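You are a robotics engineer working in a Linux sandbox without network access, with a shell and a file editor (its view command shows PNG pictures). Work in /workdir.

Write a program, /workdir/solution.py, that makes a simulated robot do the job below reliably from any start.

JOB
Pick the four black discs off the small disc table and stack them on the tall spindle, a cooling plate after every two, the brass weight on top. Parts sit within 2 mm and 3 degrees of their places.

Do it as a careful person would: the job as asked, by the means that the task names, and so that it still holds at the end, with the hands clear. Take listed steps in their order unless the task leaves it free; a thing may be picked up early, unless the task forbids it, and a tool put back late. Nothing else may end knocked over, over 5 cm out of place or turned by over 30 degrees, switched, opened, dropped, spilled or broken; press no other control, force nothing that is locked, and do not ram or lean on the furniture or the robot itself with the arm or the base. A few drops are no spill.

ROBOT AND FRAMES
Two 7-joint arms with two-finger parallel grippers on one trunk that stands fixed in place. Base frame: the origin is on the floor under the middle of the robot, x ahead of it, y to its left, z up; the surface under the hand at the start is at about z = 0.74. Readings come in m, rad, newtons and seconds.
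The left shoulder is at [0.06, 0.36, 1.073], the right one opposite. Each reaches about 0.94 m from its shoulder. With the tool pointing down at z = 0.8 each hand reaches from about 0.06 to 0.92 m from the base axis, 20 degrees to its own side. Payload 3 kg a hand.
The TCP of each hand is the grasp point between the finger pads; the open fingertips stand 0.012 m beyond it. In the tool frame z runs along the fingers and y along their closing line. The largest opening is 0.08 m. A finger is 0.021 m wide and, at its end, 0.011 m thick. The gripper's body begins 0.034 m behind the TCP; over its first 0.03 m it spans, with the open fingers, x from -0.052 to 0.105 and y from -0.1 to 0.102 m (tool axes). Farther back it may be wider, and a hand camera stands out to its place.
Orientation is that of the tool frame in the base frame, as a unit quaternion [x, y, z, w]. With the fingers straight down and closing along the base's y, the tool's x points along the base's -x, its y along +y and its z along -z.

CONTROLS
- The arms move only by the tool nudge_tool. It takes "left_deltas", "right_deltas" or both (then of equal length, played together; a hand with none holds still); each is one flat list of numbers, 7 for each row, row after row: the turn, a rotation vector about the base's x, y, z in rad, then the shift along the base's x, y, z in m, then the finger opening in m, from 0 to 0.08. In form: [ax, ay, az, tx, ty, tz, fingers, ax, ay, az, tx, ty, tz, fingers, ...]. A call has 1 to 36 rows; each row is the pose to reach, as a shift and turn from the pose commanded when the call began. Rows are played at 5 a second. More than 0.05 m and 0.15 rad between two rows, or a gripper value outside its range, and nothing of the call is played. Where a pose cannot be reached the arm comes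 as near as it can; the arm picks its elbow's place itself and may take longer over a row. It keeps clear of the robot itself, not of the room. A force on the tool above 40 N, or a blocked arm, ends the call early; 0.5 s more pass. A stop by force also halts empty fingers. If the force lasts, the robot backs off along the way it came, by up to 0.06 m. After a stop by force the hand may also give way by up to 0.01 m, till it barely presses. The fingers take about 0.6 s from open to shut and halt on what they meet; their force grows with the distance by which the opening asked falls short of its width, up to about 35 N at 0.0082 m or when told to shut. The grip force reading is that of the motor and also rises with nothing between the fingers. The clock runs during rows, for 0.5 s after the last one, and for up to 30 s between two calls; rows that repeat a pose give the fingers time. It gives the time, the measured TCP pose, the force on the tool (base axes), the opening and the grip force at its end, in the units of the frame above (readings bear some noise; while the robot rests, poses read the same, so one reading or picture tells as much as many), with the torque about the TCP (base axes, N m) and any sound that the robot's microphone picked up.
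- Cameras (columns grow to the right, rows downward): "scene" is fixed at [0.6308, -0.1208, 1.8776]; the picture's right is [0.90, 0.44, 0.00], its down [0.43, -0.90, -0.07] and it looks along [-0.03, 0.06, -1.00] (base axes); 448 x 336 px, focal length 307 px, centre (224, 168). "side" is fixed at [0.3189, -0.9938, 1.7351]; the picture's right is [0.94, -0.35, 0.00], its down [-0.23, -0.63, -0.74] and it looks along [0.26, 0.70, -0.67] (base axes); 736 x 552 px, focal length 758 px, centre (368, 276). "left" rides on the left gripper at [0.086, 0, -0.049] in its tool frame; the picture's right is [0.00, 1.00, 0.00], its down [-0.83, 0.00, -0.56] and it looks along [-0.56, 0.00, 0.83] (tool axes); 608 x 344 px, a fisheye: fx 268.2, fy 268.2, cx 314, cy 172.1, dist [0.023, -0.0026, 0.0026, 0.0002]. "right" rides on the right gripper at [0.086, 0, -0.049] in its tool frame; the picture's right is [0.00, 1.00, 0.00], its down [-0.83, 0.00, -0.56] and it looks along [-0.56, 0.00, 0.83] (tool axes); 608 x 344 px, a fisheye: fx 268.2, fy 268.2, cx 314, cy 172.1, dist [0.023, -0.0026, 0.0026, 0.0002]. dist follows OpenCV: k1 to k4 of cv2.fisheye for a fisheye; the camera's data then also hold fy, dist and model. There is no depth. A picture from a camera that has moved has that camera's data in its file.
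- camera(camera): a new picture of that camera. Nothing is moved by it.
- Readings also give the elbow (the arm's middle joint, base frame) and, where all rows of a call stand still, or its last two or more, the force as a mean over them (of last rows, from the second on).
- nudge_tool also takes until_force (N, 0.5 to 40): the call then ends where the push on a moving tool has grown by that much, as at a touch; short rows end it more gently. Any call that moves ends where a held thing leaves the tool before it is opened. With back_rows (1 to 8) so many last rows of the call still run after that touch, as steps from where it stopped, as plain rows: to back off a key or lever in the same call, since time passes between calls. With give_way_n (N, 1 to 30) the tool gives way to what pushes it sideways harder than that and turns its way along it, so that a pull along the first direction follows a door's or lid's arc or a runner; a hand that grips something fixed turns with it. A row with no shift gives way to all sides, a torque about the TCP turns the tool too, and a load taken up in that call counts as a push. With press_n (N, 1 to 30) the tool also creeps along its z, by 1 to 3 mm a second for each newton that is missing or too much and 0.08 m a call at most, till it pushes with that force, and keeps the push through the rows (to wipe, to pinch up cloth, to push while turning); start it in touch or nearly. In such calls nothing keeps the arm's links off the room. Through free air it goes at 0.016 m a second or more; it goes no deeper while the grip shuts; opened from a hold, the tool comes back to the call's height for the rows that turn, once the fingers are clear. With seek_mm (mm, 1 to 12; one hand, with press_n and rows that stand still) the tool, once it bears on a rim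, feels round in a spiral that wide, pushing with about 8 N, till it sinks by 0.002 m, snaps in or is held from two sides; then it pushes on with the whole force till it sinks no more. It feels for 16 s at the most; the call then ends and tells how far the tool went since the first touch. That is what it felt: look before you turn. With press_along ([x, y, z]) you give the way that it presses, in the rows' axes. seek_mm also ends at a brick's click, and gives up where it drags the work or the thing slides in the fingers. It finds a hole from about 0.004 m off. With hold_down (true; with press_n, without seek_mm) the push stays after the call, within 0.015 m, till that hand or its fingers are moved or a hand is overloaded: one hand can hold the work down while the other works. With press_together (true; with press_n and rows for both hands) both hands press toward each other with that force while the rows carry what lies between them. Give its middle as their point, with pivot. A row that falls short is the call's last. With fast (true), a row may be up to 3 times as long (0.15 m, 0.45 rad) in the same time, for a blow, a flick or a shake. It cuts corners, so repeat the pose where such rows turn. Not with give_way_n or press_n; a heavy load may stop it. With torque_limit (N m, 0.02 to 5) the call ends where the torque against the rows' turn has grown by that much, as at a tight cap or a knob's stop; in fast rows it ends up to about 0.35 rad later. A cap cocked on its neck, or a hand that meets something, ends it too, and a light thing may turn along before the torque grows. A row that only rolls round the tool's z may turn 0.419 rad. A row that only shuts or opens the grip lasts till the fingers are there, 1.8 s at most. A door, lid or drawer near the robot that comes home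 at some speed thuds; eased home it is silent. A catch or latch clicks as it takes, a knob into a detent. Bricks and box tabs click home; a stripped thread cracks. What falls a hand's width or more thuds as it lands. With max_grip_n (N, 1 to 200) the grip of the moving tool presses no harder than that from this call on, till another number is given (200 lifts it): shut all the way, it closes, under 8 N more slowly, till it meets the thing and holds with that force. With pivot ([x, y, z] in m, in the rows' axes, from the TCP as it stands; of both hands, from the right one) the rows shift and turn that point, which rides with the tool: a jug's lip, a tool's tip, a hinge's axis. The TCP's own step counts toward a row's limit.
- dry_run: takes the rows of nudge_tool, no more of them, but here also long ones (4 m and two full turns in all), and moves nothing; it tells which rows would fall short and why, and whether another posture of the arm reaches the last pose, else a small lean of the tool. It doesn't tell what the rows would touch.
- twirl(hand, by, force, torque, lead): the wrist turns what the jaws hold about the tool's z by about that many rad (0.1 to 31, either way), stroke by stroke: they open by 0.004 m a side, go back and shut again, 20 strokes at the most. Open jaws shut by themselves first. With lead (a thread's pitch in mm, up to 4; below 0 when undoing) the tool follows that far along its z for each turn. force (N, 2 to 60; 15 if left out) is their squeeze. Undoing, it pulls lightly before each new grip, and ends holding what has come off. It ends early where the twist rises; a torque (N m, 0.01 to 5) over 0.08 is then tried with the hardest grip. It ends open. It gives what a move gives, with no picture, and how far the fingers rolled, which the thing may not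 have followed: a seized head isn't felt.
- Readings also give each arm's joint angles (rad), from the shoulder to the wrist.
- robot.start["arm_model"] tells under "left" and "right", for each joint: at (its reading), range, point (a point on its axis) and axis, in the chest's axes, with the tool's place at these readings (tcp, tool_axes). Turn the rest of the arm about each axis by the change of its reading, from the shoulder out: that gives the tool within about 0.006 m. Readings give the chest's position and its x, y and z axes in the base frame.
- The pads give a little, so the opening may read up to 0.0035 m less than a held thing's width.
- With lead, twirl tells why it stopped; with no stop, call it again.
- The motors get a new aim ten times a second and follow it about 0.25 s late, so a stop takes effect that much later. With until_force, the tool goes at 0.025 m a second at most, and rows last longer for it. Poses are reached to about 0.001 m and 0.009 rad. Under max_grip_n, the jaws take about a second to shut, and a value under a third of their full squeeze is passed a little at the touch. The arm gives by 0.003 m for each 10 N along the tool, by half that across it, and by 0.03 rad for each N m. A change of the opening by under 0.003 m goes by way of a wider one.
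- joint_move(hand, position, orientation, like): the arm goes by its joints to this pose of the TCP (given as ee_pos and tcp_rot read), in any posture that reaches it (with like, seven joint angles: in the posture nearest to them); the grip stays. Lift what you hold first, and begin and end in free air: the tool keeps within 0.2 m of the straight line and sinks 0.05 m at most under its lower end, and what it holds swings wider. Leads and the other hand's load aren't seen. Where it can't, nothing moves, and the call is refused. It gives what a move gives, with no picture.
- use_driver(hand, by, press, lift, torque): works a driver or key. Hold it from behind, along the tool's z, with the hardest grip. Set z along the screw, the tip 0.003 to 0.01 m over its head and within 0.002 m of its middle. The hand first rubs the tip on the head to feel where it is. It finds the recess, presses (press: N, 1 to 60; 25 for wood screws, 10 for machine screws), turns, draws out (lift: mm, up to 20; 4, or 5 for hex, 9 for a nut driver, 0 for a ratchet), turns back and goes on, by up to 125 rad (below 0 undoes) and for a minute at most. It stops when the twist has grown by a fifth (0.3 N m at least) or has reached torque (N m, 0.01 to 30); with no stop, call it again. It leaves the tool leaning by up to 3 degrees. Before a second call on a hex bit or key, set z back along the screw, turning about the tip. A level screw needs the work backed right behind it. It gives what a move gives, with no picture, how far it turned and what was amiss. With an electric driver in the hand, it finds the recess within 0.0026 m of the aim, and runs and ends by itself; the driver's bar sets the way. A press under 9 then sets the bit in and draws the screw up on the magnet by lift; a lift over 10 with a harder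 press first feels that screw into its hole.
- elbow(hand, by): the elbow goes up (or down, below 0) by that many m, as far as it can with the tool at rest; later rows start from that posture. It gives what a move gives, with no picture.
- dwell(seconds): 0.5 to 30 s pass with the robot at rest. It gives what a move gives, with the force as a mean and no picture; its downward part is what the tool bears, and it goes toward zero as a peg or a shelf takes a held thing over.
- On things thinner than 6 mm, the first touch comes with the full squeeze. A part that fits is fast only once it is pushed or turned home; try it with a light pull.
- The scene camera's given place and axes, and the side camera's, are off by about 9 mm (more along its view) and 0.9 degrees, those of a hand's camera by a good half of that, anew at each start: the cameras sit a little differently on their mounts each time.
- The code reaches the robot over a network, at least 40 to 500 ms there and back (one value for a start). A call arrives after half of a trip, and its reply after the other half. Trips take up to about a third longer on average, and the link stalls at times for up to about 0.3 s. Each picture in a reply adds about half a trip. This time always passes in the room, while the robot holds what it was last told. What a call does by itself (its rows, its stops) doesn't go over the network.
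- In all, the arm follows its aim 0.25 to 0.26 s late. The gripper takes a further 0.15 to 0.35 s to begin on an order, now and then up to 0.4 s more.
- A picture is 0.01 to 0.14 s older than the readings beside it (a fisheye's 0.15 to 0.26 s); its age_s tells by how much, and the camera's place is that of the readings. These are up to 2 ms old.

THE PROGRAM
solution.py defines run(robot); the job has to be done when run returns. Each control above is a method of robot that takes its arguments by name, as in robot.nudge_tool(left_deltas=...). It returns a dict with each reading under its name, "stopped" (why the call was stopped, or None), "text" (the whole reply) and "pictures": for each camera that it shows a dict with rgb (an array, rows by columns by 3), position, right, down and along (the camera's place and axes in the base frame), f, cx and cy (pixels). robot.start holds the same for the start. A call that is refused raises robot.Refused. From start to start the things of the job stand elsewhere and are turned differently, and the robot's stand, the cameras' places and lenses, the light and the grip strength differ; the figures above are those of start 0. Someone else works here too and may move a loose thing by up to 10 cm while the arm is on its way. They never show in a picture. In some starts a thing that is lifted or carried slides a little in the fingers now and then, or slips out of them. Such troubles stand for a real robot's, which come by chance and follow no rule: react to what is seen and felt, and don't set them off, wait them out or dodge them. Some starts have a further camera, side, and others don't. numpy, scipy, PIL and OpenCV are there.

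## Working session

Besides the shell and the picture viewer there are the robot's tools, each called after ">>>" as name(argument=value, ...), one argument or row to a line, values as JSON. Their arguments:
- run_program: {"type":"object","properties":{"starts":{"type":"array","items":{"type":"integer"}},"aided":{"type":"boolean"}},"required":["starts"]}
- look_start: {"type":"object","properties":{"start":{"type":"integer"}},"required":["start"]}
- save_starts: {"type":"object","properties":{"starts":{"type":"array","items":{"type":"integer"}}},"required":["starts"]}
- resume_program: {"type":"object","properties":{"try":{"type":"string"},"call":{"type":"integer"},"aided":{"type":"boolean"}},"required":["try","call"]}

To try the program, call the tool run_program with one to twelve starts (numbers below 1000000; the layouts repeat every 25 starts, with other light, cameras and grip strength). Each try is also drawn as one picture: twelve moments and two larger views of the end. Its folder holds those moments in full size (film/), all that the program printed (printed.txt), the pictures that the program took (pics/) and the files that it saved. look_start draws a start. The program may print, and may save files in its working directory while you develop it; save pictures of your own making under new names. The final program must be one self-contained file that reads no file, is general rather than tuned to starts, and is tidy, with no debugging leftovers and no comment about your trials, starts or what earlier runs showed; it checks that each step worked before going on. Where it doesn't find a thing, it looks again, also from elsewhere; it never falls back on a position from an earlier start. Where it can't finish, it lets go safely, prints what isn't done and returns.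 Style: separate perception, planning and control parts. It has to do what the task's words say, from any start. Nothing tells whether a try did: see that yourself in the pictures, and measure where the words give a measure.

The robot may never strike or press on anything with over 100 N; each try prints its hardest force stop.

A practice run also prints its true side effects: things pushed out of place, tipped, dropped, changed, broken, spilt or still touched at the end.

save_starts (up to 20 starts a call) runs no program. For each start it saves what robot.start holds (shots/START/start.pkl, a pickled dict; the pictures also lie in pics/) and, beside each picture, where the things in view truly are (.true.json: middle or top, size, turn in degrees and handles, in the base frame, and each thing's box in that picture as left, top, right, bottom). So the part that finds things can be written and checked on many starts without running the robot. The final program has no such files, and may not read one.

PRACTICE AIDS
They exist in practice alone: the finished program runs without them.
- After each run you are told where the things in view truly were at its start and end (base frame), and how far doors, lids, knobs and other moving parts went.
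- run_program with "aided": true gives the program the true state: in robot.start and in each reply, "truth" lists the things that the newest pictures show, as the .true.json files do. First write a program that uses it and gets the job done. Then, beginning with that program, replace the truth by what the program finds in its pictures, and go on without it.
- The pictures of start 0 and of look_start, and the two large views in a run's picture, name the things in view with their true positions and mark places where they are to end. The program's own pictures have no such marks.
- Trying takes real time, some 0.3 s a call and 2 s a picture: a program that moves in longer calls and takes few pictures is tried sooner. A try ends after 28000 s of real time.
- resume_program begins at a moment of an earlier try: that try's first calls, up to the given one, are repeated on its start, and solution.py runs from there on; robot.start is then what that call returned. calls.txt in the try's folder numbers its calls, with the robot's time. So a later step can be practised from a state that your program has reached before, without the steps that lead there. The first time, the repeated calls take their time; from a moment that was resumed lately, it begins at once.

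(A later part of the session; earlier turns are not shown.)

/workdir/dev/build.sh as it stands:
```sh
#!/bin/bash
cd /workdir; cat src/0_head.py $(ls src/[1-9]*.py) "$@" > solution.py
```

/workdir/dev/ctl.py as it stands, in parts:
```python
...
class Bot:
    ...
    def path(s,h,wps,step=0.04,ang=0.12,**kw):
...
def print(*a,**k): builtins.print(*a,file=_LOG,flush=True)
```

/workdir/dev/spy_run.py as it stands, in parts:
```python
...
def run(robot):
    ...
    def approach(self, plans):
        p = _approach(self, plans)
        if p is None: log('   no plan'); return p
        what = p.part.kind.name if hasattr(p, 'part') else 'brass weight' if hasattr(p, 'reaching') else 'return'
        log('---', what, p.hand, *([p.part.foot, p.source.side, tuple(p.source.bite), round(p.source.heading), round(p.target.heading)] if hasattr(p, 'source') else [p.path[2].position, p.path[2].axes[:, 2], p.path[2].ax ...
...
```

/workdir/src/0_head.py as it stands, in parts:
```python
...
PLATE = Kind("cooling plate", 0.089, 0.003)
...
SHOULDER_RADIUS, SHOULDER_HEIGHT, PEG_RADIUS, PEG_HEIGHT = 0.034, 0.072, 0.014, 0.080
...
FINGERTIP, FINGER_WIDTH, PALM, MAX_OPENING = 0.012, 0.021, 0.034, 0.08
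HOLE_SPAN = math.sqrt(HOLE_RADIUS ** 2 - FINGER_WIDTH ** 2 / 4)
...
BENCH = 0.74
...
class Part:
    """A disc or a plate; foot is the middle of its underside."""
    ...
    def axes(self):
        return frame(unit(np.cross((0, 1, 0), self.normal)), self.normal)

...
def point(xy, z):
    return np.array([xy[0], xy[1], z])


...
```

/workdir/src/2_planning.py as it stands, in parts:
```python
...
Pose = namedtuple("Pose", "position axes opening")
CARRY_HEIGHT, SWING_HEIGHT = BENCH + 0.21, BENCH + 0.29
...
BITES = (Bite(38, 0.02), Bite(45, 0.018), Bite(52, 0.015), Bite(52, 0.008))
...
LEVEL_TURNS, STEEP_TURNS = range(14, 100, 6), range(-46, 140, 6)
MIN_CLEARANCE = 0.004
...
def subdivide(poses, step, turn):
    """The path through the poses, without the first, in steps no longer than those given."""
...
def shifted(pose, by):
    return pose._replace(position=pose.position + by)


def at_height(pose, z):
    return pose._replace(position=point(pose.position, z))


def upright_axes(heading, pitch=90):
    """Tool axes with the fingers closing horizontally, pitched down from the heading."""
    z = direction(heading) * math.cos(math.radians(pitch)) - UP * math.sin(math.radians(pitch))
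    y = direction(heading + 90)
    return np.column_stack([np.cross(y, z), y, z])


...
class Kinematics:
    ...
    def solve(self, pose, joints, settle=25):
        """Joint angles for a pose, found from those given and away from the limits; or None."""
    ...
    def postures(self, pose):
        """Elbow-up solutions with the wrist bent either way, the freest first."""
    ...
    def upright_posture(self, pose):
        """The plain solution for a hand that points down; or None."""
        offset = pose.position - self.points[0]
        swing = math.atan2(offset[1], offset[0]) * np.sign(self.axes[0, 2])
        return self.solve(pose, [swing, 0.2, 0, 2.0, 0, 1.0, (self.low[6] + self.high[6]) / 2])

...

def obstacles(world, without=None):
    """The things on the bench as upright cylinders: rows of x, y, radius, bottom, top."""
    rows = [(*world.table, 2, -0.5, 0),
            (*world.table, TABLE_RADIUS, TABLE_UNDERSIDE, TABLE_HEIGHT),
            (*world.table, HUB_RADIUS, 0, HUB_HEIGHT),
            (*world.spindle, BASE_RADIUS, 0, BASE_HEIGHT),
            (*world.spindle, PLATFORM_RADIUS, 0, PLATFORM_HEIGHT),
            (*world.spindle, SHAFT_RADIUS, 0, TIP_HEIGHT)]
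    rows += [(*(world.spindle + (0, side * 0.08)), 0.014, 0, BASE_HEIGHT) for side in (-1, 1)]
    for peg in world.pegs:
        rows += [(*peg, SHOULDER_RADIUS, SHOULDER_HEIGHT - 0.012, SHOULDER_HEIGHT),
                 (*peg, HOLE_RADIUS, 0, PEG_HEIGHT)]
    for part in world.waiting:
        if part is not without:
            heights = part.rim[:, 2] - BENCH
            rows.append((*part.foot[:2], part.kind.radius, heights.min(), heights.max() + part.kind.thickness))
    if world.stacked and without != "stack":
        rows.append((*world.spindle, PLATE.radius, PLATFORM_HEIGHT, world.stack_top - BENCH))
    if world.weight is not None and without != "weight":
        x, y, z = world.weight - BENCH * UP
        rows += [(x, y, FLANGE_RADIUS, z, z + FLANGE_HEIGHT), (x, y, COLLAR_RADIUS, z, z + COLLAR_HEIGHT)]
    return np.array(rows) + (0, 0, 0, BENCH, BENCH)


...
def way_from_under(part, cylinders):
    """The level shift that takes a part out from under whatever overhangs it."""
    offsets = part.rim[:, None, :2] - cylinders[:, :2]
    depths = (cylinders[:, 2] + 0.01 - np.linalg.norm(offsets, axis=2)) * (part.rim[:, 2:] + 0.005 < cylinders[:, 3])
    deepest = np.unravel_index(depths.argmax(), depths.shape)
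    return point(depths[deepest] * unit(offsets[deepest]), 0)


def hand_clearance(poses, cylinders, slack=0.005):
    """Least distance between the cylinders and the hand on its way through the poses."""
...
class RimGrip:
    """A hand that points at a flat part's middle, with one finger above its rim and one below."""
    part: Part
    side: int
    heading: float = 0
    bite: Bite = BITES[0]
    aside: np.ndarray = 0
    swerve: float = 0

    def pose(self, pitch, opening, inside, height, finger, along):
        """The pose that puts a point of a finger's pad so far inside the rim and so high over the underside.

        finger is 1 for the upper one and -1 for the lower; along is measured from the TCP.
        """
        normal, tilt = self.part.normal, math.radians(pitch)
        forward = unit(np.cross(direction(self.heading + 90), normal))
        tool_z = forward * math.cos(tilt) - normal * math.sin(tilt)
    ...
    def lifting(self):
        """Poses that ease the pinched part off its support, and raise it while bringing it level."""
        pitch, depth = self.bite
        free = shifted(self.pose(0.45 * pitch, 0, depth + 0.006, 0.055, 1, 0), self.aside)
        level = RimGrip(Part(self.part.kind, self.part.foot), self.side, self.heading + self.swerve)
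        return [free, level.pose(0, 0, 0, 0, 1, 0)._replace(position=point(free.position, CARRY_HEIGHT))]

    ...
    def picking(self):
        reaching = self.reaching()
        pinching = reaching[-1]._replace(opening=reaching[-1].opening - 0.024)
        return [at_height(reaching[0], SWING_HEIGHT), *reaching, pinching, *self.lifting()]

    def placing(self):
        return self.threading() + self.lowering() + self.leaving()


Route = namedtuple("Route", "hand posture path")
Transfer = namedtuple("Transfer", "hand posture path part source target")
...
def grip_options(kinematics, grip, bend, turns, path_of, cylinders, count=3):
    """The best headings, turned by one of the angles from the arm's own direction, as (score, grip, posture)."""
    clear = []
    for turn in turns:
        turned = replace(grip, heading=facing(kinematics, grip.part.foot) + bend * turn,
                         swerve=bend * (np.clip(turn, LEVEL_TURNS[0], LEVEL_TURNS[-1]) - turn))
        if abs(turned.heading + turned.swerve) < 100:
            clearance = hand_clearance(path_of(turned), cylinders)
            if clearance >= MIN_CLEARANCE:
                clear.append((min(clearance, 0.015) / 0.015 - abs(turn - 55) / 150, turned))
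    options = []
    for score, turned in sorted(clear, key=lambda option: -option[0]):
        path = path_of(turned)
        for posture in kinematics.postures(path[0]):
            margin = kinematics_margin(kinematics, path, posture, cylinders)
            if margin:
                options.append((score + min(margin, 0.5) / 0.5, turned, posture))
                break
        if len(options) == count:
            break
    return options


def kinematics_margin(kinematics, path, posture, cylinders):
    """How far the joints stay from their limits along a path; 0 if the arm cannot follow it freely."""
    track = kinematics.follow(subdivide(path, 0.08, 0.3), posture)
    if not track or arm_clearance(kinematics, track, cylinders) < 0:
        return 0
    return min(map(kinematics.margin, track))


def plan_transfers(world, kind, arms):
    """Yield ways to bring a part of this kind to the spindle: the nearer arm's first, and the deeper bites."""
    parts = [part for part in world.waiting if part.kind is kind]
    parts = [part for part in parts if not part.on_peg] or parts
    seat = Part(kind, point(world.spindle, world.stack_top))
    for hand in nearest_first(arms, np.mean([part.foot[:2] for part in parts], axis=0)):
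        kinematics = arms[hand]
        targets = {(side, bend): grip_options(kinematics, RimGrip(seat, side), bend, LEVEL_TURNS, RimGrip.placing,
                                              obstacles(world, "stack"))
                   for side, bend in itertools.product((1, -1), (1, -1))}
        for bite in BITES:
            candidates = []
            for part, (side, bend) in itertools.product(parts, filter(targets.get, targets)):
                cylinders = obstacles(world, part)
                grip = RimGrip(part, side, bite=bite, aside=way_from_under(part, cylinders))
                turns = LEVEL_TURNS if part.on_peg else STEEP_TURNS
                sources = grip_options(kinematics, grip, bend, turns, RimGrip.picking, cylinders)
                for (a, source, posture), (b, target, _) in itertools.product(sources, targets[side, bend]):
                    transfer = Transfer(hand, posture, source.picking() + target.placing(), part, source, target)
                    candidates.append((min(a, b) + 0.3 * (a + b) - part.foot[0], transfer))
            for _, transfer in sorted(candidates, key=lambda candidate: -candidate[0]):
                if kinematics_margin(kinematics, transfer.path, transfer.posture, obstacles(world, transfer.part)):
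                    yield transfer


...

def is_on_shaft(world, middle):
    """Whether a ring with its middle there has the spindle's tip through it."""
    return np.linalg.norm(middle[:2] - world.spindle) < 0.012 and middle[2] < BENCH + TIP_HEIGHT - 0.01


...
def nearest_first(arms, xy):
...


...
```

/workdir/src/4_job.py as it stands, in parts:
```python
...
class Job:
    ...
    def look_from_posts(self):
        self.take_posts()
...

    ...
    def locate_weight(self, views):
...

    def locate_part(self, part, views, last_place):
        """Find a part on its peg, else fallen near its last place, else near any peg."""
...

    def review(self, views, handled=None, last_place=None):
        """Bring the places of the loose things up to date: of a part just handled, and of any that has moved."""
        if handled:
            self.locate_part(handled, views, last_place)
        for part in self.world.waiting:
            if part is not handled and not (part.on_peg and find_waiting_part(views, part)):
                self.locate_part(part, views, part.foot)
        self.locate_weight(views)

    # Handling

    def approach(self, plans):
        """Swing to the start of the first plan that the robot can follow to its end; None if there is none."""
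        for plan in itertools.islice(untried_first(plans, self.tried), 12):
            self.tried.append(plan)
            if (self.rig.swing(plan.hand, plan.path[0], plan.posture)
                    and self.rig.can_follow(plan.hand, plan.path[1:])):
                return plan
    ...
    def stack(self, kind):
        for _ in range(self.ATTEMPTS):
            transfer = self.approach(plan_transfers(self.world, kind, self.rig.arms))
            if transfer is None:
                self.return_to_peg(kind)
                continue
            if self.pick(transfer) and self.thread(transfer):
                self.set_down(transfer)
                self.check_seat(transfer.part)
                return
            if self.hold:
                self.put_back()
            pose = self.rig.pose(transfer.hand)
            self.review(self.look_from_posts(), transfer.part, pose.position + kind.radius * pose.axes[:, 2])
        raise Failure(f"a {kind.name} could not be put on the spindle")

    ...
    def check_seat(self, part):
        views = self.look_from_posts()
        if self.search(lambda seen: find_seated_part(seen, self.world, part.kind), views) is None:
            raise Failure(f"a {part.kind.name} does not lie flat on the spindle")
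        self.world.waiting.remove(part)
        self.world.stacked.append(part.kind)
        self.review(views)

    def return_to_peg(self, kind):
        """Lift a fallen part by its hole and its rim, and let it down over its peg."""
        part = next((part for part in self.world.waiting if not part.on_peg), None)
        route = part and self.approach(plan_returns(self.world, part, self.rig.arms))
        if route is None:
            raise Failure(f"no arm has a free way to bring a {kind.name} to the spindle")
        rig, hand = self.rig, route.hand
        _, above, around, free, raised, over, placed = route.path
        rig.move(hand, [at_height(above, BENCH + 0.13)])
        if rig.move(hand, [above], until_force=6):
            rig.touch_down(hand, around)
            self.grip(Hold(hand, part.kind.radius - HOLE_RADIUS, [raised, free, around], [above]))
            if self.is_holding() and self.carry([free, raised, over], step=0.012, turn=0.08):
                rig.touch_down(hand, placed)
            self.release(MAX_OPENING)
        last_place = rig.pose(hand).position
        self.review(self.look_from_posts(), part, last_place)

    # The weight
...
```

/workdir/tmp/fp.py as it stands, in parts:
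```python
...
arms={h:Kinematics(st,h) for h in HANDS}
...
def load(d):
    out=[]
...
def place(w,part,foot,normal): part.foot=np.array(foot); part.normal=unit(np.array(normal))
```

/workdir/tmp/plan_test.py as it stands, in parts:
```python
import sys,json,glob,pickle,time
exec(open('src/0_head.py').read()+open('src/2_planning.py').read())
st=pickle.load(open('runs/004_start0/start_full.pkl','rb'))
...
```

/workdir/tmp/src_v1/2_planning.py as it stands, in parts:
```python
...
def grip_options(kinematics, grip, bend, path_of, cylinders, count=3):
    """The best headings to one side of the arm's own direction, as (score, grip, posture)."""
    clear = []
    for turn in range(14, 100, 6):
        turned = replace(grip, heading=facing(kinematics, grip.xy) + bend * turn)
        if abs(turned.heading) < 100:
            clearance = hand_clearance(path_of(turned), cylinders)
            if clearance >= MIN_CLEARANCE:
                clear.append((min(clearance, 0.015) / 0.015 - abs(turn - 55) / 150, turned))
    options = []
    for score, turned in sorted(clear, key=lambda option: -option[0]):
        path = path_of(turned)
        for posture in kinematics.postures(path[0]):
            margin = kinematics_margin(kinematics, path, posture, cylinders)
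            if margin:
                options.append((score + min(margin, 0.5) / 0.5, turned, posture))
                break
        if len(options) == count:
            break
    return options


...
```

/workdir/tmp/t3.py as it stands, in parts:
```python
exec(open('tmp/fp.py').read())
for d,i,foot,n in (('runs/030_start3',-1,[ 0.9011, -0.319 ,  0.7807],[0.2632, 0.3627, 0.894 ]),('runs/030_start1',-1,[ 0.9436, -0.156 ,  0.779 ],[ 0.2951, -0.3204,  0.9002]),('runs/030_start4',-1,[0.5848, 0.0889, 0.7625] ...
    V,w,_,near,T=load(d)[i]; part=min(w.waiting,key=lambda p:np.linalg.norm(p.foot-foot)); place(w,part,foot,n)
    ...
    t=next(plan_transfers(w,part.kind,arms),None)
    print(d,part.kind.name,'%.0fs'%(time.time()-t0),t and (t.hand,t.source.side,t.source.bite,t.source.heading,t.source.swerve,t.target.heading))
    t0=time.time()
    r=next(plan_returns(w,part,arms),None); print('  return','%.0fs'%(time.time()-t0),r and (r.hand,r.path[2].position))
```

```bash
cd /workdir && python3 - <<'EOF'
p='src/2_planning.py'; s=open(p).read()
s=s.replace('''    swerve: float = 0
''','')
s=s.replace('''        """Poses that ease the pinched part off its support, and raise it while bringing it level."""''','''        """Poses that ease the pinched part off its support and raise it; off a peg it also comes level."""''')
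s=s.replace('''        level = RimGrip(Part(self.part.kind, self.part.foot), self.side, self.heading + self.swerve)
        return [free, level.pose(0, 0, 0, 0, 1, 0)._replace(position=point(free.position, CARRY_HEIGHT))]''','''        axes = self.pose(0, 0, 0, 0, 1, 0).axes if self.part.on_peg else free.axes
        return [free, Pose(point(free.position, CARRY_HEIGHT), axes, 0)]''')
s=s.replace(''',
                         swerve=bend * (np.clip(turn, LEVEL_TURNS[0], LEVEL_TURNS[-1]) - turn))
        if abs(turned.heading + turned.swerve) < 100:''',''')
        if abs(turned.heading) < 100:''')
open(p,'w').write(s)
EOF
sed -i 's/t.source.swerve,//' tmp/t3.py; OMP_NUM_THREADS=1 python3 tmp/t3.py
cat > tmp/t5.py <<'EOF'
exec(open('tmp/fp.py').read())
for d,i,foot,n in (('runs/030_start3',-1,[ 0.9011, -0.319 ,  0.7807],[0.2632, 0.3627, 0.894 ]),):
    V,w,_,near,T=load(d)[i]; part=min(w.waiting,key=lambda p:np.linalg.norm(p.foot-foot)); place(w,part,foot,n)
    cyl=obstacles(w,part); aside=way_from_under(part,cyl); k=arms['right']; print(k.low,k.high)
    seat = Part(PLATE, point(w.spindle, w.stack_top))
    for h in (0,4,8):
        g=RimGrip(part,-1,h,BITES[1],aside); path=g.picking()
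        ps=k.postures(path[0])
        print(h,'%.1f'%(1e3*hand_clearance(path,cyl)),[(p.round(1),round(kinematics_margin(k,path,p,cyl),2)) for p in ps])
        j=ps[0]
        for p in subdivide(path+RimGrip(seat,-1,-40).placing()[:1],0.08,0.3):
            j=k.solve(p,j,settle=3); print('    ',p.position.round(3),p.axes[:,2].round(2),None if j is None else j.round(2))
            if j is None: break
EOF
OMP_NUM_THREADS=1 python3 tmp/t5.py | head -24
```

```text
runs/030_start3 cooling plate 2s ('right', -1, Bite(pitch=52, depth=0.015), 0.8452840418927527, -39.7636192667065)
  return 1s None
runs/030_start1 cooling plate 2s ('right', 1, Bite(pitch=52, depth=0.015), 3.055825470766779, 91.07340853030436)
  return 3s None
runs/030_start4 black disc 3s None
  return 0s None
[-2.8623 -1.7279 -2.8623  0.1047 -2.8623 -0.576  -3.6477] [2.8623 1.7279 2.8623 3.0369 2.8623 3.1241 2.0769]
0 5.1 [(array([ 0. ,  0.5,  0. ,  1.7, -0.6,  0.6, -1.2]), np.float64(0.14))]
     [ 0.813 -0.318  0.95 ] [ 0.49 -0.26 -0.83] [ 0.07  0.58 -0.01  1.7  -0.72  0.44 -1.1 ]
     [ 0.813 -0.318  0.879] [ 0.49 -0.26 -0.83] [ 0.1   0.71 -0.06  1.67 -0.81  0.35 -0.98]
     [ 0.813 -0.318  0.808] [ 0.49 -0.26 -0.83] [ 0.13  0.86 -0.12  1.6  -0.9   0.27 -0.86]
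     [ 0.846 -0.318  0.798] [ 0.49 -0.26 -0.83] [ 0.08  0.97 -0.05  1.43 -0.86  0.34 -0.95]
     [ 0.846 -0.318  0.798] [ 0.49 -0.26 -0.83] [ 0.07  0.97 -0.04  1.43 -0.87  0.34 -0.94]
     [ 0.856 -0.324  0.823] [ 0.67 -0.2  -0.72] [ 0.18  0.97 -0.26  1.44 -1.11  0.06 -0.61]
     [ 0.867 -0.329  0.848] [ 0.81 -0.13 -0.57] [ 0.6   1.3  -1.06  1.37 -0.95 -0.44 -0.12]
     [ 0.867 -0.329  0.899] [ 0.81 -0.13 -0.57] [ 0.53  1.07 -0.87  1.45 -1.03 -0.33 -0.3 ]
     [ 0.867 -0.329  0.95 ] [ 0.81 -0.13 -0.57] [ 0.4   0.86 -0.63  1.49 -1.18 -0.19 -0.39]
     [ 0.809 -0.294  0.95 ] [ 0.86 -0.22 -0.46] [ 1.01  1.2  -1.29  1.85 -0.66 -0.46 -0.21]
     [ 0.75  -0.258  0.95 ] [ 0.89 -0.32 -0.33] [ 1.32  1.32 -1.34  2.13 -0.2  -0.39 -0.33]
     [ 0.692 -0.222  0.95 ] [ 0.88 -0.43 -0.21] [ 1.61  1.48 -1.32  2.28  0.21 -0.22 -0.37]
     [ 0.633 -0.187  0.95 ] [ 0.84 -0.54 -0.1 ] [ 1.89  1.66 -1.34  2.36  0.26  0.07 -0.13]
     [ 0.575 -0.151  0.95 ] [ 0.77 -0.64 -0.  ] [ 2.1   1.69 -1.34  2.37  0.07  0.41  0.19]
4 6.1 [(array([ 0. ,  0.5,  0.1,  1.7, -0.5,  0.5, -1.4]), np.float64(0.2))]
     [ 0.814 -0.325  0.95 ] [ 0.49 -0.21 -0.85] [ 0.05  0.58 -0.    1.71 -0.62  0.41 -1.26]
     [ 0.814 -0.325  0.88 ] [ 0.49 -0.21 -0.85] [ 0.08  0.71 -0.06  1.68 -0.7   0.31 -1.16]
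     [ 0.814 -0.325  0.81 ] [ 0.49 -0.21 -0.85] [ 0.11  0.86 -0.11  1.62 -0.77  0.23 -1.05]
     [ 0.846 -0.322  0.8  ] [ 0.49 -0.21 -0.85] [ 0.06  0.96 -0.04  1.45 -0.74  0.3  -1.11]
     [ 0.846 -0.322  0.8  ] [ 0.49 -0.21 -0.85] [ 0.06  0.96 -0.03  1.45 -0.76  0.3  -1.11]
     [ 0.857 -0.328  0.825] [ 0.66 -0.14 -0.74] [ 0.15  0.96 -0.23  1.47 -0.92  0.01 -0.87]
     [ 0.868 -0.334  0.85 ] [ 0.8  -0.06 -0.6 ] [ 0.42  1.12 -0.7   1.46 -0.76 -0.37 -0.68]
```

```bash
cd /workdir && python3 - <<'EOF'
p='src/2_planning.py'; s=open(p).read()
a=s.index('def plan_transfers('); b=s.index('def is_on_shaft(')
s=s[:a]+'''def transfers_by(hand, kinematics, world, parts):
    """Yield ways for one arm to bring one of these like parts to the spindle, the deeper bites first."""
    seat = Part(parts[0].kind, point(world.spindle, world.stack_top))
    targets = {(side, bend): grip_options(kinematics, RimGrip(seat, side), bend, LEVEL_TURNS, RimGrip.placing,
                                          obstacles(world, "stack"))
               for side, bend in itertools.product((1, -1), (1, -1))}
    for bite in BITES:
        candidates = []
        for part, (side, bend) in itertools.product(parts, filter(targets.get, targets)):
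            cylinders = obstacles(world, part)
            grip = RimGrip(part, side, bite=bite, aside=way_from_under(part, cylinders))
            turns = LEVEL_TURNS if part.on_peg else STEEP_TURNS
            sources = grip_options(kinematics, grip, bend, turns, RimGrip.picking, cylinders)
            for (a, source, posture), (b, target, _) in itertools.product(sources, targets[side, bend]):
                transfer = Transfer(hand, posture, source.picking() + target.placing(), part, source, target)
                candidates.append((min(a, b) + 0.3 * (a + b) - part.foot[0], transfer))
        for _, transfer in sorted(candidates, key=lambda candidate: -candidate[0]):
            if kinematics_margin(kinematics, transfer.path, transfer.posture, obstacles(world, transfer.part)):
                yield transfer


def plan_transfers(world, kind, arms):
    """Yield ways to bring a part of this kind to the spindle: fallen parts first, and by the nearer arm."""
    for on_peg in (False, True):
        parts = [part for part in world.waiting if part.kind is kind and part.on_peg == on_peg]
        if parts:
            for hand in nearest_first(arms, np.mean([part.foot[:2] for part in parts], axis=0)):
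                yield from transfers_by(hand, arms[hand], world, parts)


def spanning(part, heading, side):
    """The pose with one fingertip in a part's hole and one outside its rim, both as low as its underside."""
    axes = part.axes @ upright_axes(heading)
    return Pose(part.foot + axes @ (0, side * (part.kind.radius + HOLE_SPAN) / 2, -FINGERTIP), axes, MAX_OPENING)


def return_paths(part, cylinders):
    """The free paths on which a hand that spans a part takes it over its peg, the roomiest first."""
    home, aside = Part(part.kind, point(part.peg, BENCH + PEG_HEIGHT)), way_from_under(part, cylinders)
    paths = []
    for heading, side in itertools.product(range(-180, 180, 10), (1, -1)):
        around, placed = spanning(part, heading, side), spanning(home, heading, side)
        above, free = shifted(around, 0.025 * part.normal), shifted(around, 0.02 * part.normal + aside)
        if hand_clearance([at_height(above, CARRY_HEIGHT), above, around], cylinders) >= MIN_CLEARANCE:
            paths.append([at_height(above, SWING_HEIGHT), above, around, free, at_height(free, BENCH + 0.17),
                          at_height(placed, BENCH + 0.17), placed])
    return sorted(paths, key=lambda path: -hand_clearance(path[1:3], cylinders[1:]))


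def plan_returns(world, arms):
    """Yield ways to put a fallen part, whose rim cannot be pinched, back over its peg."""
    for part in [part for part in world.waiting if not part.on_peg]:
        cylinders = obstacles(world, part, bench=-0.006)
        for hand, path in itertools.product(nearest_first(arms, part.foot[:2]), return_paths(part, cylinders)):
            for posture in [arms[hand].upright_posture(path[0]), *arms[hand].postures(path[0])]:
                if posture is not None and kinematics_margin(arms[hand], path, posture, cylinders):
                    yield Route(hand, posture, path, part)
                    break


'''+s[b:]
s=s.replace('Route = namedtuple("Route", "hand posture path")','Route = namedtuple("Route", "hand posture path part")')
s=s.replace('''def obstacles(world, without=None):
    """The things on the bench as upright cylinders: rows of x, y, radius, bottom, top."""
    rows = [(*world.table, 2, -0.5, 0),''','''def obstacles(world, without=None, bench=0):
    """The bench, up to the height given, and the things on it as upright cylinders.

    Gives rows of x, y, radius, bottom and top.
    """
    rows = [(*world.table, 2, -0.5, bench),''')
open(p,'w').write(s)

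p='src/4_job.py'; s=open(p).read()
a=s.index('    def review('); b=s.index('    # Handling')
s=s[:a]+'''    def check_around(self, part, views):
        """Find anew the weight, and the parts that this one lies or lay against."""
        for other in self.world.waiting:
            if other is not part and math.dist(other.foot[:2], part.foot[:2]) < 2.2 * part.kind.radius:
                self.locate_part(other, views, other.foot)
        self.locate_weight(views)

    def review(self, part, last_place):
        """Find out where a part that has left the hand has come to rest."""
        views = self.look_from_posts()
        self.locate_part(part, views, last_place)
        self.check_around(part, views)

'''+s[b:]
s=s.replace("self.review(self.look_from_posts(), transfer.part, pose.position + kind.radius * pose.axes[:, 2])","self.review(transfer.part, pose.position + kind.radius * pose.axes[:, 2])")
s=s.replace("        self.review(views)\n","        self.check_around(part, views)\n")
s=s.replace('''        part = next((part for part in self.world.waiting if not part.on_peg), None)
        route = part and self.approach(plan_returns(self.world, part, self.rig.arms))
''','''        route = self.approach(plan_returns(self.world, self.rig.arms))
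''')
s=s.replace("        rig, hand = self.rig, route.hand\n","        rig, hand, part = self.rig, route.hand, route.part\n")
s=s.replace('''        last_place = rig.pose(hand).position
        self.review(self.look_from_posts(), part, last_place)
''','''        self.review(part, rig.pose(hand).position)
''')
open(p,'w').write(s)
EOF
sed -i 's/plan_returns(w,part,arms)/plan_returns(w,arms)/' tmp/t3.py; OMP_NUM_THREADS=1 python3 tmp/t3.py
sed -i "s/what = p.part.kind.name if hasattr(p, 'part')/what = p.part.kind.name if hasattr(p, 'source')/" dev/spy_run.py
(OMP_NUM_THREADS=1 python3 tmp/plan_test.py $(seq 0 12) > tmp/pa.txt 2>&1 &  OMP_NUM_THREADS=1 python3 tmp/plan_test.py $(seq 13 24) > tmp/pb.txt 2>&1; wait); cat tmp/pa.txt tmp/pb.txt | cut -c1-220
```

```text
runs/030_start3 cooling plate 2s ('right', -1, Bite(pitch=52, depth=0.015), 0.8452840418927527, -39.7636192667065)
  return 1s None
runs/030_start1 cooling plate 2s ('right', 1, Bite(pitch=52, depth=0.015), 3.055825470766779, 91.07340853030436)
  return 3s None
runs/030_start4 black disc 5s ('left', -1, Bite(pitch=38, depth=0.02), -53.084263115956546, -54.812353273799154)
  return 0s None
0 8s Bl+1 p38 27>11 c5/5 m0.7|Al+1 p38 29>11 c5/5 m0.4|Fr+1 p38 57>78 c6/5 m0.6|Cl-1 p38 -61>-64 c5/5 m0.3|Dl+1 p52 34>11 c7/5 m0.9|Er+1 p38 67>78 c6/5 m0.6|Wr -90 c13 [ 47. -17.   3.]
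1 11s Bl+1 p38 38>20 c5/5 m0.8|Al-1 p38 -53>-61 c5/5 m0.5|Fr+1 p38 64>84 c6/5 m0.8|Cl-1 p38 -60>-61 c5/5 m0.5|Dl+1 p52 42>20 c8/5 m0.8|Er+1 p52 -38>-27 c9/5 m0.6|Wr 0 c15 [0. 0. 3.]
2 8s Bl+1 p38 24>8 c5/5 m0.6|Al+1 p38 28>8 c5/5 m0.2|Fr+1 p38 57>98 c6/5 m0.7|Cl-1 p38 -62>-61 c5/5 m0.2|Dl+1 p52 33>8 c8/5 m1.0|Er+1 p38 62>98 c6/5 m0.7|Wr 20 c15 [0. 0. 3.]
3 8s Bl+1 p38 25>11 c5/5 m0.7|Al+1 p38 31>11 c5/5 m0.6|Fr+1 p38 53>60 c6/5 m0.6|Cl-1 p38 -65>-64 c5/5 m0.4|Dl+1 p52 32>11 c8/5 m0.6|Er+1 p38 63>60 c6/5 m0.6|Wr 0 c15 [0. 0. 3.]
4 8s Bl+1 p38 40>15 c5/5 m0.6|Al-1 p38 -59>-60 c5/5 m0.3|Fr+1 p38 66>89 c6/5 m0.6|Cl-1 p38 -59>-60 c5/5 m0.3|Dl+1 p52 40>15 c8/5 m0.8|Er+1 p38 64>89 c6/5 m0.6|Wr 0 c15 [0. 0. 3.]
5 10s Bl+1 p38 38>20 c5/5 m0.8|Al-1 p38 -53>-61 c5/5 m0.5|Fr+1 p38 76>85 c6/5 m0.7|Cl-1 p38 -60>-61 c5/5 m0.5|Dl+1 p52 42>20 c8/5 m0.8|Er+1 p38 67>85 c6/5 m0.7|Wr 0 c16 [0. 0. 3.]
6 10s Bl+1 p38 38>20 c5/5 m0.8|Al-1 p38 -53>-61 c5/5 m0.5|Fr+1 p38 64>55 c6/5 m0.5|Cl-1 p38 -60>-61 c5/5 m0.5|Dl+1 p52 42>20 c8/5 m0.8|Er+1 p38 67>55 c6/5 m0.5|Wr 0 c15 [0. 0. 3.]
7 9s Bl+1 p38 40>15 c5/5 m0.6|Al-1 p38 -58>-60 c5/5 m0.3|Fr+1 p38 66>90 c6/5 m0.6|Cl-1 p38 -59>-60 c5/5 m0.3|Dl+1 p52 40>15 c7/5 m0.8|Er+1 p38 64>90 c6/5 m0.6|Wl 80 c4 [50.  0. 18.]
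8 9s Bl+1 p38 24>8 c5/5 m0.6|Al+1 p38 28>8 c5/5 m0.2|Fr+1 p38 57>80 c6/5 m0.5|Cl-1 p38 -62>-61 c5/5 m0.2|Dl+1 p52 33>8 c7/5 m1.0|Er+1 p38 62>80 c6/5 m0.5|Wr 80 c9 [19. -7. 18.]
9 9s Bl+1 p38 29>11 c5/5 m0.5|Al-1 p38 -65>-64 c5/5 m0.3|Fr+1 p38 61>85 c6/5 m0.6|Cl-1 p38 -58>-64 c5/5 m0.3|Dl+1 p52 37>11 c8/5 m0.9|Er+1 p38 66>85 c6/5 m0.6|Wr 0 c16 [0. 0. 3.]
10 8s Bl+1 p38 20>6 c5/5 m0.7|Al-1 p38 28>6 c5/5 m0.3|Fr+1 p38 53>81 c6/5 m0.5|Cl-1 p38 -66>-63 c5/5 m0.2|Dl+1 p52 29>6 c8/5 m0.9|Er+1 p38 64>81 c6/5 m0.5|Wr 0 c16 [0. 0. 3.]
11 8s Bl+1 p38 27>11 c5/5 m0.7|Al+1 p38 29>11 c5/5 m0.4|Fr+1 p38 57>78 c6/5 m0.6|Cl-1 p38 -61>-64 c5/5 m0.3|Dl+1 p52 34>11 c8/5 m0.9|Er+1 p38 49>78 c6/5 m0.6|Wr 0 c16 [0. 0. 3.]
12 10s Bl+1 p38 38>20 c5/5 m0.8|Al-1 p38 -53>-61 c5/5 m0.5|Fr+1 p38 64>79 c6/5 m0.8|Cl-1 p38 -60>-61 c5/5 m0.5|Dl+1 p52 42>20 c8/5 m0.8|Er+1 p38 67>79 c6/5 m0.7|Wr 0 c16 [0. 0. 3.]
13 9s Bl+1 p38 29>11 c5/5 m0.5|Al-1 p38 -65>-64 c5/5 m0.3|Fr+1 p38 61>85 c6/5 m0.6|Cl-1 p38 -58>-64 c5/5 m0.3|Dl+1 p52 37>11 c8/5 m0.9|Er+1 p52 -39>-26 c9/5 m0.6|Wr 80 c15 [0. 0. 3.]
14 10s Bl+1 p38 38>20 c5/5 m0.8|Al-1 p38 -53>-61 c5/5 m0.5|Fr+1 p38 64>85 c6/5 m0.8|Cl-1 p38 -60>-61 c5/5 m0.5|Dl+1 p52 42>20 c8/5 m0.8|Er+1 p38 67>85 c6/5 m0.7|Wr 0 c16 [0. 0. 3.]
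15 8s Bl+1 p38 20>6 c5/5 m0.7|Al-1 p38 28>6 c5/5 m0.3|Fr+1 p38 59>81 c6/5 m0.5|Cl-1 p38 -66>-63 c5/5 m0.2|Dl+1 p52 29>6 c8/5 m0.9|Er+1 p38 64>81 c6/5 m0.5|Wr 0 c16 [0. 0. 3.]
16 7s Bl+1 p38 27>11 c5/5 m0.7|Al+1 p38 29>11 c5/5 m0.4|Fr-1 p38 -18>-33 c4/5 m0.3|Cl-1 p38 -61>-64 c5/5 m0.3|Dl+1 p52 34>11 c8/5 m0.9|Er+1 p38 67>36 c6/5 m0.2|Wr 20 c15 [0. 0. 3.]
17 9s Bl+1 p38 40>15 c5/5 m0.6|Al-1 p38 -58>-60 c5/5 m0.3|Fr+1 p38 66>90 c6/5 m0.6|Cl-1 p38 -59>-60 c5/5 m0.3|Dl+1 p52 40>15 c8/5 m0.8|Er+1 p52 -41>-21 c9/5 m0.6|Wr 0 c15 [0. 0. 3.]
18 8s Bl+1 p38 29>11 c5/5 m0.5|Al-1 p38 -65>-64 c5/5 m0.3|Fr+1 p38 61>61 c6/5 m0.3|Cl-1 p38 -58>-64 c5/5 m0.3|Dl+1 p52 37>11 c8/5 m0.9|Er+1 p38 66>61 c6/5 m0.3|Wr 0 c16 [0. 0. 3.]
19 9s Bl+1 p38 24>8 c5/5 m0.6|Al+1 p38 28>8 c5/5 m0.2|Fr+1 p38 57>74 c6/5 m0.4|Cl-1 p38 -62>-61 c5/5 m0.2|Dl+1 p52 33>8 c8/5 m1.0|Er+1 p38 62>74 c6/5 m0.4|Wr 0 c15 [0. 0. 3.]
20 8s Bl+1 p38 40>15 c5/5 m0.6|Al-1 p38 -58>-60 c5/5 m0.3|Fr+1 p38 66>60 c6/5 m0.3|Cl-1 p38 -59>-60 c5/5 m0.3|Dl+1 p52 40>15 c8/5 m0.8|Er+1 p38 64>60 c6/5 m0.3|Wr 0 c15 [0. 0. 3.]
21 8s Bl+1 p38 29>11 c5/5 m0.5|Al-1 p38 -65>-64 c5/5 m0.3|Fr+1 p38 61>67 c6/5 m0.4|Cl-1 p38 -58>-64 c5/5 m0.3|Dl+1 p52 37>11 c8/5 m0.9|Er+1 p38 66>67 c6/5 m0.4|Wr 0 c15 [0. 0. 3.]
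22 10s Bl+1 p38 36>17 c5/5 m0.6|Al-1 p38 -53>-64 c5/5 m0.5|Fr+1 p38 65>87 c6/5 m0.8|Cl-1 p38 -60>-64 c5/5 m0.5|Dl+1 p52 41>17 c8/5 m0.9|Er+1 p52 -37>-24 c9/5 m0.7|Wr 0 c16 [0. 0. 3.]
23 8s Bl+1 p38 20>6 c5/5 m0.7|Al-1 p38 28>6 c5/5 m0.3|Fr+1 p38 53>81 c6/5 m0.5|Cl-1 p38 -66>-63 c5/5 m0.2|Dl+1 p52 29>6 c8/5 m0.9|Er+1 p38 64>81 c6/5 m0.5|Wr -60 c15 [0. 0. 3.]
24 8s Bl+1 p38 46>18 c5/5 m0.5|Al-1 p38 -52>-63 c5/5 m0.3|Er+1 p52 -38>-17 c9/5 m0.7|Cl-1 p38 -61>-63 c5/5 m0.4|Dl+1 p52 44>18 c8/5 m0.7|Fr+1 p52 -17>-17 c9/5 m0.6|Wr 0 c14 [0. 0. 3.]
```

```bash
cd /workdir && dev/build.sh && cp solution.py tmp/clean_v2.py && python3 -m pyflakes solution.py 2>&1 | head; awk 'length>120{print FILENAME": "FNR": "length}' solution.py; dev/build.sh dev/harness.py dev/spy_run.py
```

```text
python3.13: No module named pyflakes
solution.py: 939: 121
```

>>> run_program(
  starts=[56,57,58,59,60,61,62,63,64,65,66,67],
  aided=true,
)

```text
start 56: the program ran to its end; ended at 273 s after 137 calls; force stops 0; side effects: none; picture: runs/034_start56/film.png
truly, at the start (base frame, m): black disc middle [0.629, 0.383, 0.813], turned -90.0 degrees; black disc middle [0.629, 0.176, 0.813], turned -90.0 degrees; small cooling plate middle [0.836, -0.03, 0.813], turned -90.0 degrees; black disc middle [0.836, 0.383, 0.813], turned -90.0 degrees; black disc middle [0.836, 0.176, 0.813], turned -90.0 degrees; small cooling plate middle [0.836, -0.24, 0.813], turned -90.0 degrees; brass ring weight middle [0.616, -0.219, 0.757], turned -127.0 degrees
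truly, at the end (base frame, m): black disc middle [0.628, -0.045, 0.776], turned -100.0 degrees; black disc middle [0.628, -0.045, 0.775], turned -109.0 degrees; small cooling plate middle [0.628, -0.045, 0.784], turned -105.0 degrees; black disc middle [0.628, -0.045, 0.781], turned -91.0 degrees; black disc middle [0.628, -0.045, 0.782], turned -113.0 degrees; small cooling plate middle [0.628, -0.045, 0.778], turned -98.0 degrees; brass ring weight middle [0.628, -0.045, 0.803], turned -123.0 degrees
Done: four discs, two cooling plates and the brass weight are on the spindle.

start 57: the program ran to its end; ended at 263 s after 137 calls; force stops 0; side effects: none; picture: runs/034_start57/film.png
truly, at the start (base frame, m): black disc middle [0.529, 0.383, 0.813], turned -90.0 degrees; black disc middle [0.529, 0.176, 0.813], turned -90.0 degrees; small cooling plate middle [0.736, -0.03, 0.813], turned -90.0 degrees; black disc middle [0.736, 0.383, 0.813], turned -90.0 degrees; black disc middle [0.736, 0.176, 0.813], turned -90.0 degrees; small cooling plate middle [0.736, -0.24, 0.813], turned -90.0 degrees; brass ring weight middle [0.603, 0.046, 0.757], turned 31.0 degrees
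truly, at the end (base frame, m): black disc middle [0.528, -0.045, 0.776], turned -90.0 degrees; black disc middle [0.528, -0.045, 0.775], turned -115.0 degrees; small cooling plate middle [0.528, -0.045, 0.784], turned -64.0 degrees; black disc middle [0.528, -0.045, 0.781], turned -88.0 degrees; black disc middle [0.528, -0.045, 0.782], turned -115.0 degrees; small cooling plate middle [0.528, -0.045, 0.778], turned -64.0 degrees; brass ring weight middle [0.528, -0.045, 0.803], turned 32.0 degrees
Done: four discs, two cooling plates and the brass weight are on the spindle.

start 58: the program ran to its end; ended at 298 s after 137 calls; force stops 0; side effects: none; picture: runs/034_start58/film.png
truly, at the start (base frame, m): black disc middle [0.529, 0.284, 0.813], turned -90.0 degrees; black disc middle [0.529, 0.077, 0.813], turned -90.0 degrees; small cooling plate middle [0.736, -0.13, 0.813], turned -90.0 degrees; black disc middle [0.736, 0.284, 0.813], turned -90.0 degrees; black disc middle [0.736, 0.077, 0.813], turned -90.0 degrees; small cooling plate middle [0.736, -0.34, 0.813], turned -90.0 degrees; brass ring weight middle [0.609, -0.05, 0.757], turned 150.0 degrees
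truly, at the end (base frame, m): black disc middle [0.528, -0.145, 0.776], turned -113.0 degrees; black disc middle [0.528, -0.145, 0.775], turned -107.0 degrees; small cooling plate middle [0.528, -0.145, 0.784], turned -74.0 degrees; black disc middle [0.528, -0.145, 0.781], turned -87.0 degrees; black disc middle [0.528, -0.145, 0.782], turned -115.0 degrees; small cooling plate middle [0.528, -0.145, 0.778], turned -64.0 degrees; brass ring weight middle [0.528, -0.145, 0.803], turned 151.0 degrees
Done: four discs, two cooling plates and the brass weight are on the spindle.

start 59: the program ran to its end; ended at 278 s after 139 calls; force stops 0; side effects: none; picture: runs/034_start59/film.png
truly, at the start (base frame, m): black disc middle [0.529, 0.334, 0.813], turned -90.0 degrees; black disc middle [0.529, 0.127, 0.813], turned -90.0 degrees; small cooling plate middle [0.736, -0.08, 0.813], turned -90.0 degrees; black disc middle [0.736, 0.334, 0.813], turned -90.0 degrees; black disc middle [0.736, 0.127, 0.813], turned -90.0 degrees; small cooling plate middle [0.736, -0.29, 0.813], turned -90.0 degrees; brass ring weight middle [0.599, -0.335, 0.757], turned 172.0 degrees
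truly, at the end (base frame, m): black disc middle [0.528, -0.095, 0.776], turned -87.0 degrees; black disc middle [0.528, -0.094, 0.775], turned -109.0 degrees; small cooling plate middle [0.528, -0.095, 0.784], turned -73.0 degrees; black disc middle [0.528, -0.095, 0.781], turned -101.0 degrees; black disc middle [0.528, -0.095, 0.782], turned -116.0 degrees; small cooling plate middle [0.528, -0.095, 0.778], turned -64.0 degrees; brass ring weight middle [0.528, -0.095, 0.803], turned 171.0 degrees
Done: four discs, two cooling plates and the brass weight are on the spindle.

start 60: the program ran to its end; ended at 338 s after 150 calls; force stops 0; side effects: none; picture: runs/034_start60/film.png
truly, at the start (base frame, m): black disc middle [0.529, 0.233, 0.813], turned -90.0 degrees; black disc middle [0.529, 0.026, 0.813], turned -90.0 degrees; small cooling plate middle [0.736, -0.18, 0.813], turned -90.0 degrees; black disc middle [0.736, 0.233, 0.813], turned -90.0 degrees; black disc middle [0.736, 0.026, 0.813], turned -90.0 degrees; small cooling plate middle [0.736, -0.39, 0.813], turned -90.0 degrees; brass ring weight middle [0.568, -0.465, 0.757], turned -60.0 degrees
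truly, at the end (base frame, m): black disc middle [0.528, -0.195, 0.776], turned -117.0 degrees; black disc middle [0.528, -0.195, 0.775], turned -107.0 degrees; small cooling plate middle [0.528, -0.195, 0.784], turned -75.0 degrees; black disc middle [0.528, -0.195, 0.781], turned -86.0 degrees; black disc middle [0.528, -0.195, 0.782], turned -114.0 degrees; small cooling plate middle [0.528, -0.195, 0.778], turned -63.0 degrees; brass ring weight middle [0.528, -0.195, 0.803], turned -60.0 degrees
Done: four discs, two cooling plates and the brass weight are on the spindle.

start 61: the program ran to its end; ended at 284 s after 155 calls; force stops 0; side effects: none; picture: runs/034_start61/film.png
truly, at the start (base frame, m): black disc middle [0.579, 0.284, 0.813], turned -90.0 degrees; black disc middle [0.579, 0.077, 0.813], turned -90.0 degrees; small cooling plate middle [0.786, -0.13, 0.813], turned -90.0 degrees; black disc middle [0.786, 0.284, 0.813], turned -90.0 degrees; black disc middle [0.786, 0.077, 0.813], turned -90.0 degrees; small cooling plate middle [0.786, -0.34, 0.813], turned -90.0 degrees; brass ring weight middle [0.687, -0.349, 0.757], turned 51.0 degrees
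truly, at the end (base frame, m): black disc middle [0.578, -0.145, 0.776], turned -110.0 degrees; black disc middle [0.578, -0.145, 0.775], turned -109.0 degrees; small cooling plate middle [0.578, -0.145, 0.784], turned -61.0 degrees; black disc middle [0.578, -0.144, 0.781], turned -90.0 degrees; black disc middle [0.578, -0.145, 0.782], turned -115.0 degrees; small cooling plate middle [0.578, -0.145, 0.778], turned -66.0 degrees; brass ring weight middle [0.578, -0.145, 0.803], turned 51.0 degrees
Done: four discs, two cooling plates and the brass weight are on the spindle.

start 62: the program ran to its end; ended at 326 s after 166 calls; force stops 0; side effects: none; picture: runs/034_start62/film.png
truly, at the start (base frame, m): black disc middle [0.629, 0.383, 0.813], turned -90.0 degrees; black disc middle [0.629, 0.176, 0.813], turned -90.0 degrees; small cooling plate middle [0.836, -0.03, 0.813], turned -90.0 degrees; black disc middle [0.836, 0.383, 0.813], turned -90.0 degrees; black disc middle [0.836, 0.176, 0.813], turned -90.0 degrees; small cooling plate middle [0.836, -0.24, 0.813], turned -90.0 degrees; brass ring weight middle [0.646, -0.329, 0.757], turned 86.0 degrees
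truly, at the end (base frame, m): black disc middle [0.628, -0.045, 0.776], turned -98.0 degrees; black disc middle [0.628, -0.045, 0.775], turned -106.0 degrees; small cooling plate middle [0.628, -0.045, 0.784], turned -80.0 degrees; black disc middle [0.628, -0.045, 0.781], turned -89.0 degrees; black disc middle [0.628, -0.045, 0.782], turned -111.0 degrees; small cooling plate middle [0.628, -0.045, 0.778], turned -75.0 degrees; brass ring weight middle [0.628, -0.045, 0.803], turned 89.0 degrees
Done: four discs, two cooling plates and the brass weight are on the spindle.

start 63: the program ran to its end; ended at 262 s after 137 calls; force stops 0; side effects: none; picture: runs/034_start63/film.png
truly, at the start (base frame, m): black disc middle [0.529, 0.334, 0.813], turned -90.0 degrees; black disc middle [0.529, 0.127, 0.813], turned -90.0 degrees; small cooling plate middle [0.736, -0.08, 0.813], turned -90.0 degrees; black disc middle [0.736, 0.334, 0.813], turned -90.0 degrees; black disc middle [0.736, 0.127, 0.813], turned -90.0 degrees; small cooling plate middle [0.736, -0.29, 0.813], turned -90.0 degrees; brass ring weight middle [0.663, -0.186, 0.757], turned 155.0 degrees
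truly, at the end (base frame, m): black disc middle [0.528, -0.095, 0.776], turned -87.0 degrees; black disc middle [0.528, -0.095, 0.775], turned -109.0 degrees; small cooling plate middle [0.528, -0.095, 0.784], turned -77.0 degrees; black disc middle [0.528, -0.094, 0.781], turned -99.0 degrees; black disc middle [0.528, -0.095, 0.782], turned -116.0 degrees; small cooling plate middle [0.528, -0.095, 0.778], turned -64.0 degrees; brass ring weight middle [0.527, -0.095, 0.803], turned 155.0 degrees
Done: four discs, two cooling plates and the brass weight are on the spindle.

start 64: the program ran to its end; ended at 244 s after 137 calls; force stops 0; side effects: none; picture: runs/034_start64/film.png
truly, at the start (base frame, m): black disc middle [0.629, 0.384, 0.813], turned -90.0 degrees; black disc middle [0.629, 0.177, 0.813], turned -90.0 degrees; small cooling plate middle [0.836, -0.03, 0.813], turned -90.0 degrees; black disc middle [0.836, 0.384, 0.813], turned -90.0 degrees; black disc middle [0.836, 0.177, 0.813], turned -90.0 degrees; small cooling plate middle [0.836, -0.24, 0.813], turned -90.0 degrees; brass ring weight middle [0.673, -0.327, 0.757], turned -24.0 degrees
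truly, at the end (base frame, m): black disc middle [0.628, -0.045, 0.776], turned -97.0 degrees; black disc middle [0.628, -0.045, 0.775], turned -107.0 degrees; small cooling plate middle [0.628, -0.044, 0.784], turned -69.0 degrees; black disc middle [0.628, -0.045, 0.781], turned -90.0 degrees; black disc middle [0.628, -0.045, 0.782], turned -113.0 degrees; small cooling plate middle [0.628, -0.045, 0.778], turned -64.0 degrees; brass ring weight middle [0.628, -0.044, 0.803], turned -24.0 degrees
Done: four discs, two cooling plates and the brass weight are on the spindle.

start 65: the program ran to its end; ended at 277 s after 137 calls; force stops 0; side effects: none; picture: runs/034_start65/film.png
truly, at the start (base frame, m): black disc middle [0.529, 0.234, 0.813], turned -90.0 degrees; black disc middle [0.529, 0.027, 0.813], turned -90.0 degrees; small cooling plate middle [0.736, -0.18, 0.813], turned -90.0 degrees; black disc middle [0.736, 0.234, 0.813], turned -90.0 degrees; black disc middle [0.736, 0.027, 0.813], turned -90.0 degrees; small cooling plate middle [0.736, -0.39, 0.813], turned -90.0 degrees; brass ring weight middle [0.597, -0.482, 0.757], turned 48.0 degrees
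truly, at the end (base frame, m): black disc middle [0.528, -0.195, 0.776], turned -114.0 degrees; black disc middle [0.528, -0.195, 0.775], turned -107.0 degrees; small cooling plate middle [0.528, -0.195, 0.784], turned -76.0 degrees; black disc middle [0.528, -0.195, 0.781], turned -87.0 degrees; black disc middle [0.528, -0.195, 0.782], turned -115.0 degrees; small cooling plate middle [0.528, -0.195, 0.778], turned -64.0 degrees; brass ring weight middle [0.528, -0.195, 0.803], turned 49.0 degrees
Done: four discs, two cooling plates and the brass weight are on the spindle.

start 66: the program ran to its end; ended at 289 s after 146 calls; force stops 0; side effects: none; picture: runs/034_start66/film.png
truly, at the start (base frame, m): black disc middle [0.579, 0.283, 0.813], turned -90.0 degrees; black disc middle [0.579, 0.076, 0.813], turned -90.0 degrees; small cooling plate middle [0.786, -0.13, 0.813], turned -90.0 degrees; black disc middle [0.786, 0.283, 0.813], turned -90.0 degrees; black disc middle [0.786, 0.076, 0.813], turned -90.0 degrees; small cooling plate middle [0.786, -0.34, 0.813], turned -90.0 degrees; brass ring weight middle [0.533, -0.292, 0.757], turned -176.0 degrees
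truly, at the end (base frame, m): black disc middle [0.578, -0.145, 0.776], turned -110.0 degrees; black disc middle [0.578, -0.145, 0.775], turned -108.0 degrees; small cooling plate middle [0.578, -0.145, 0.784], turned -106.0 degrees; black disc middle [0.578, -0.145, 0.781], turned -92.0 degrees; black disc middle [0.578, -0.145, 0.782], turned -113.0 degrees; small cooling plate middle [0.578, -0.145, 0.778], turned -106.0 degrees; brass ring weight middle [0.578, -0.145, 0.803], turned -175.0 degrees
Done: four discs, two cooling plates and the brass weight are on the spindle.

start 67: the program ran to its end; ended at 259 s after 137 calls; force stops 0; side effects: none; picture: runs/034_start67/film.png
truly, at the start (base frame, m): black disc middle [0.529, 0.384, 0.813], turned -90.0 degrees; black disc middle [0.529, 0.177, 0.813], turned -90.0 degrees; small cooling plate middle [0.736, -0.03, 0.813], turned -90.0 degrees; black disc middle [0.736, 0.384, 0.813], turned -90.0 degrees; black disc middle [0.736, 0.177, 0.813], turned -90.0 degrees; small cooling plate middle [0.736, -0.24, 0.813], turned -90.0 degrees; brass ring weight middle [0.616, -0.198, 0.757], turned 168.0 degrees
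truly, at the end (base frame, m): black disc middle [0.528, -0.045, 0.776], turned -90.0 degrees; black disc middle [0.528, -0.045, 0.775], turned -116.0 degrees; small cooling plate middle [0.528, -0.045, 0.784], turned -68.0 degrees; black disc middle [0.528, -0.044, 0.781], turned -89.0 degrees; black disc middle [0.528, -0.045, 0.782], turned -116.0 degrees; small cooling plate middle [0.528, -0.045, 0.778], turned -64.0 degrees; brass ring weight middle [0.528, -0.045, 0.803], turned 169.0 degrees
Done: four discs, two cooling plates and the brass weight are on the spindle.
```

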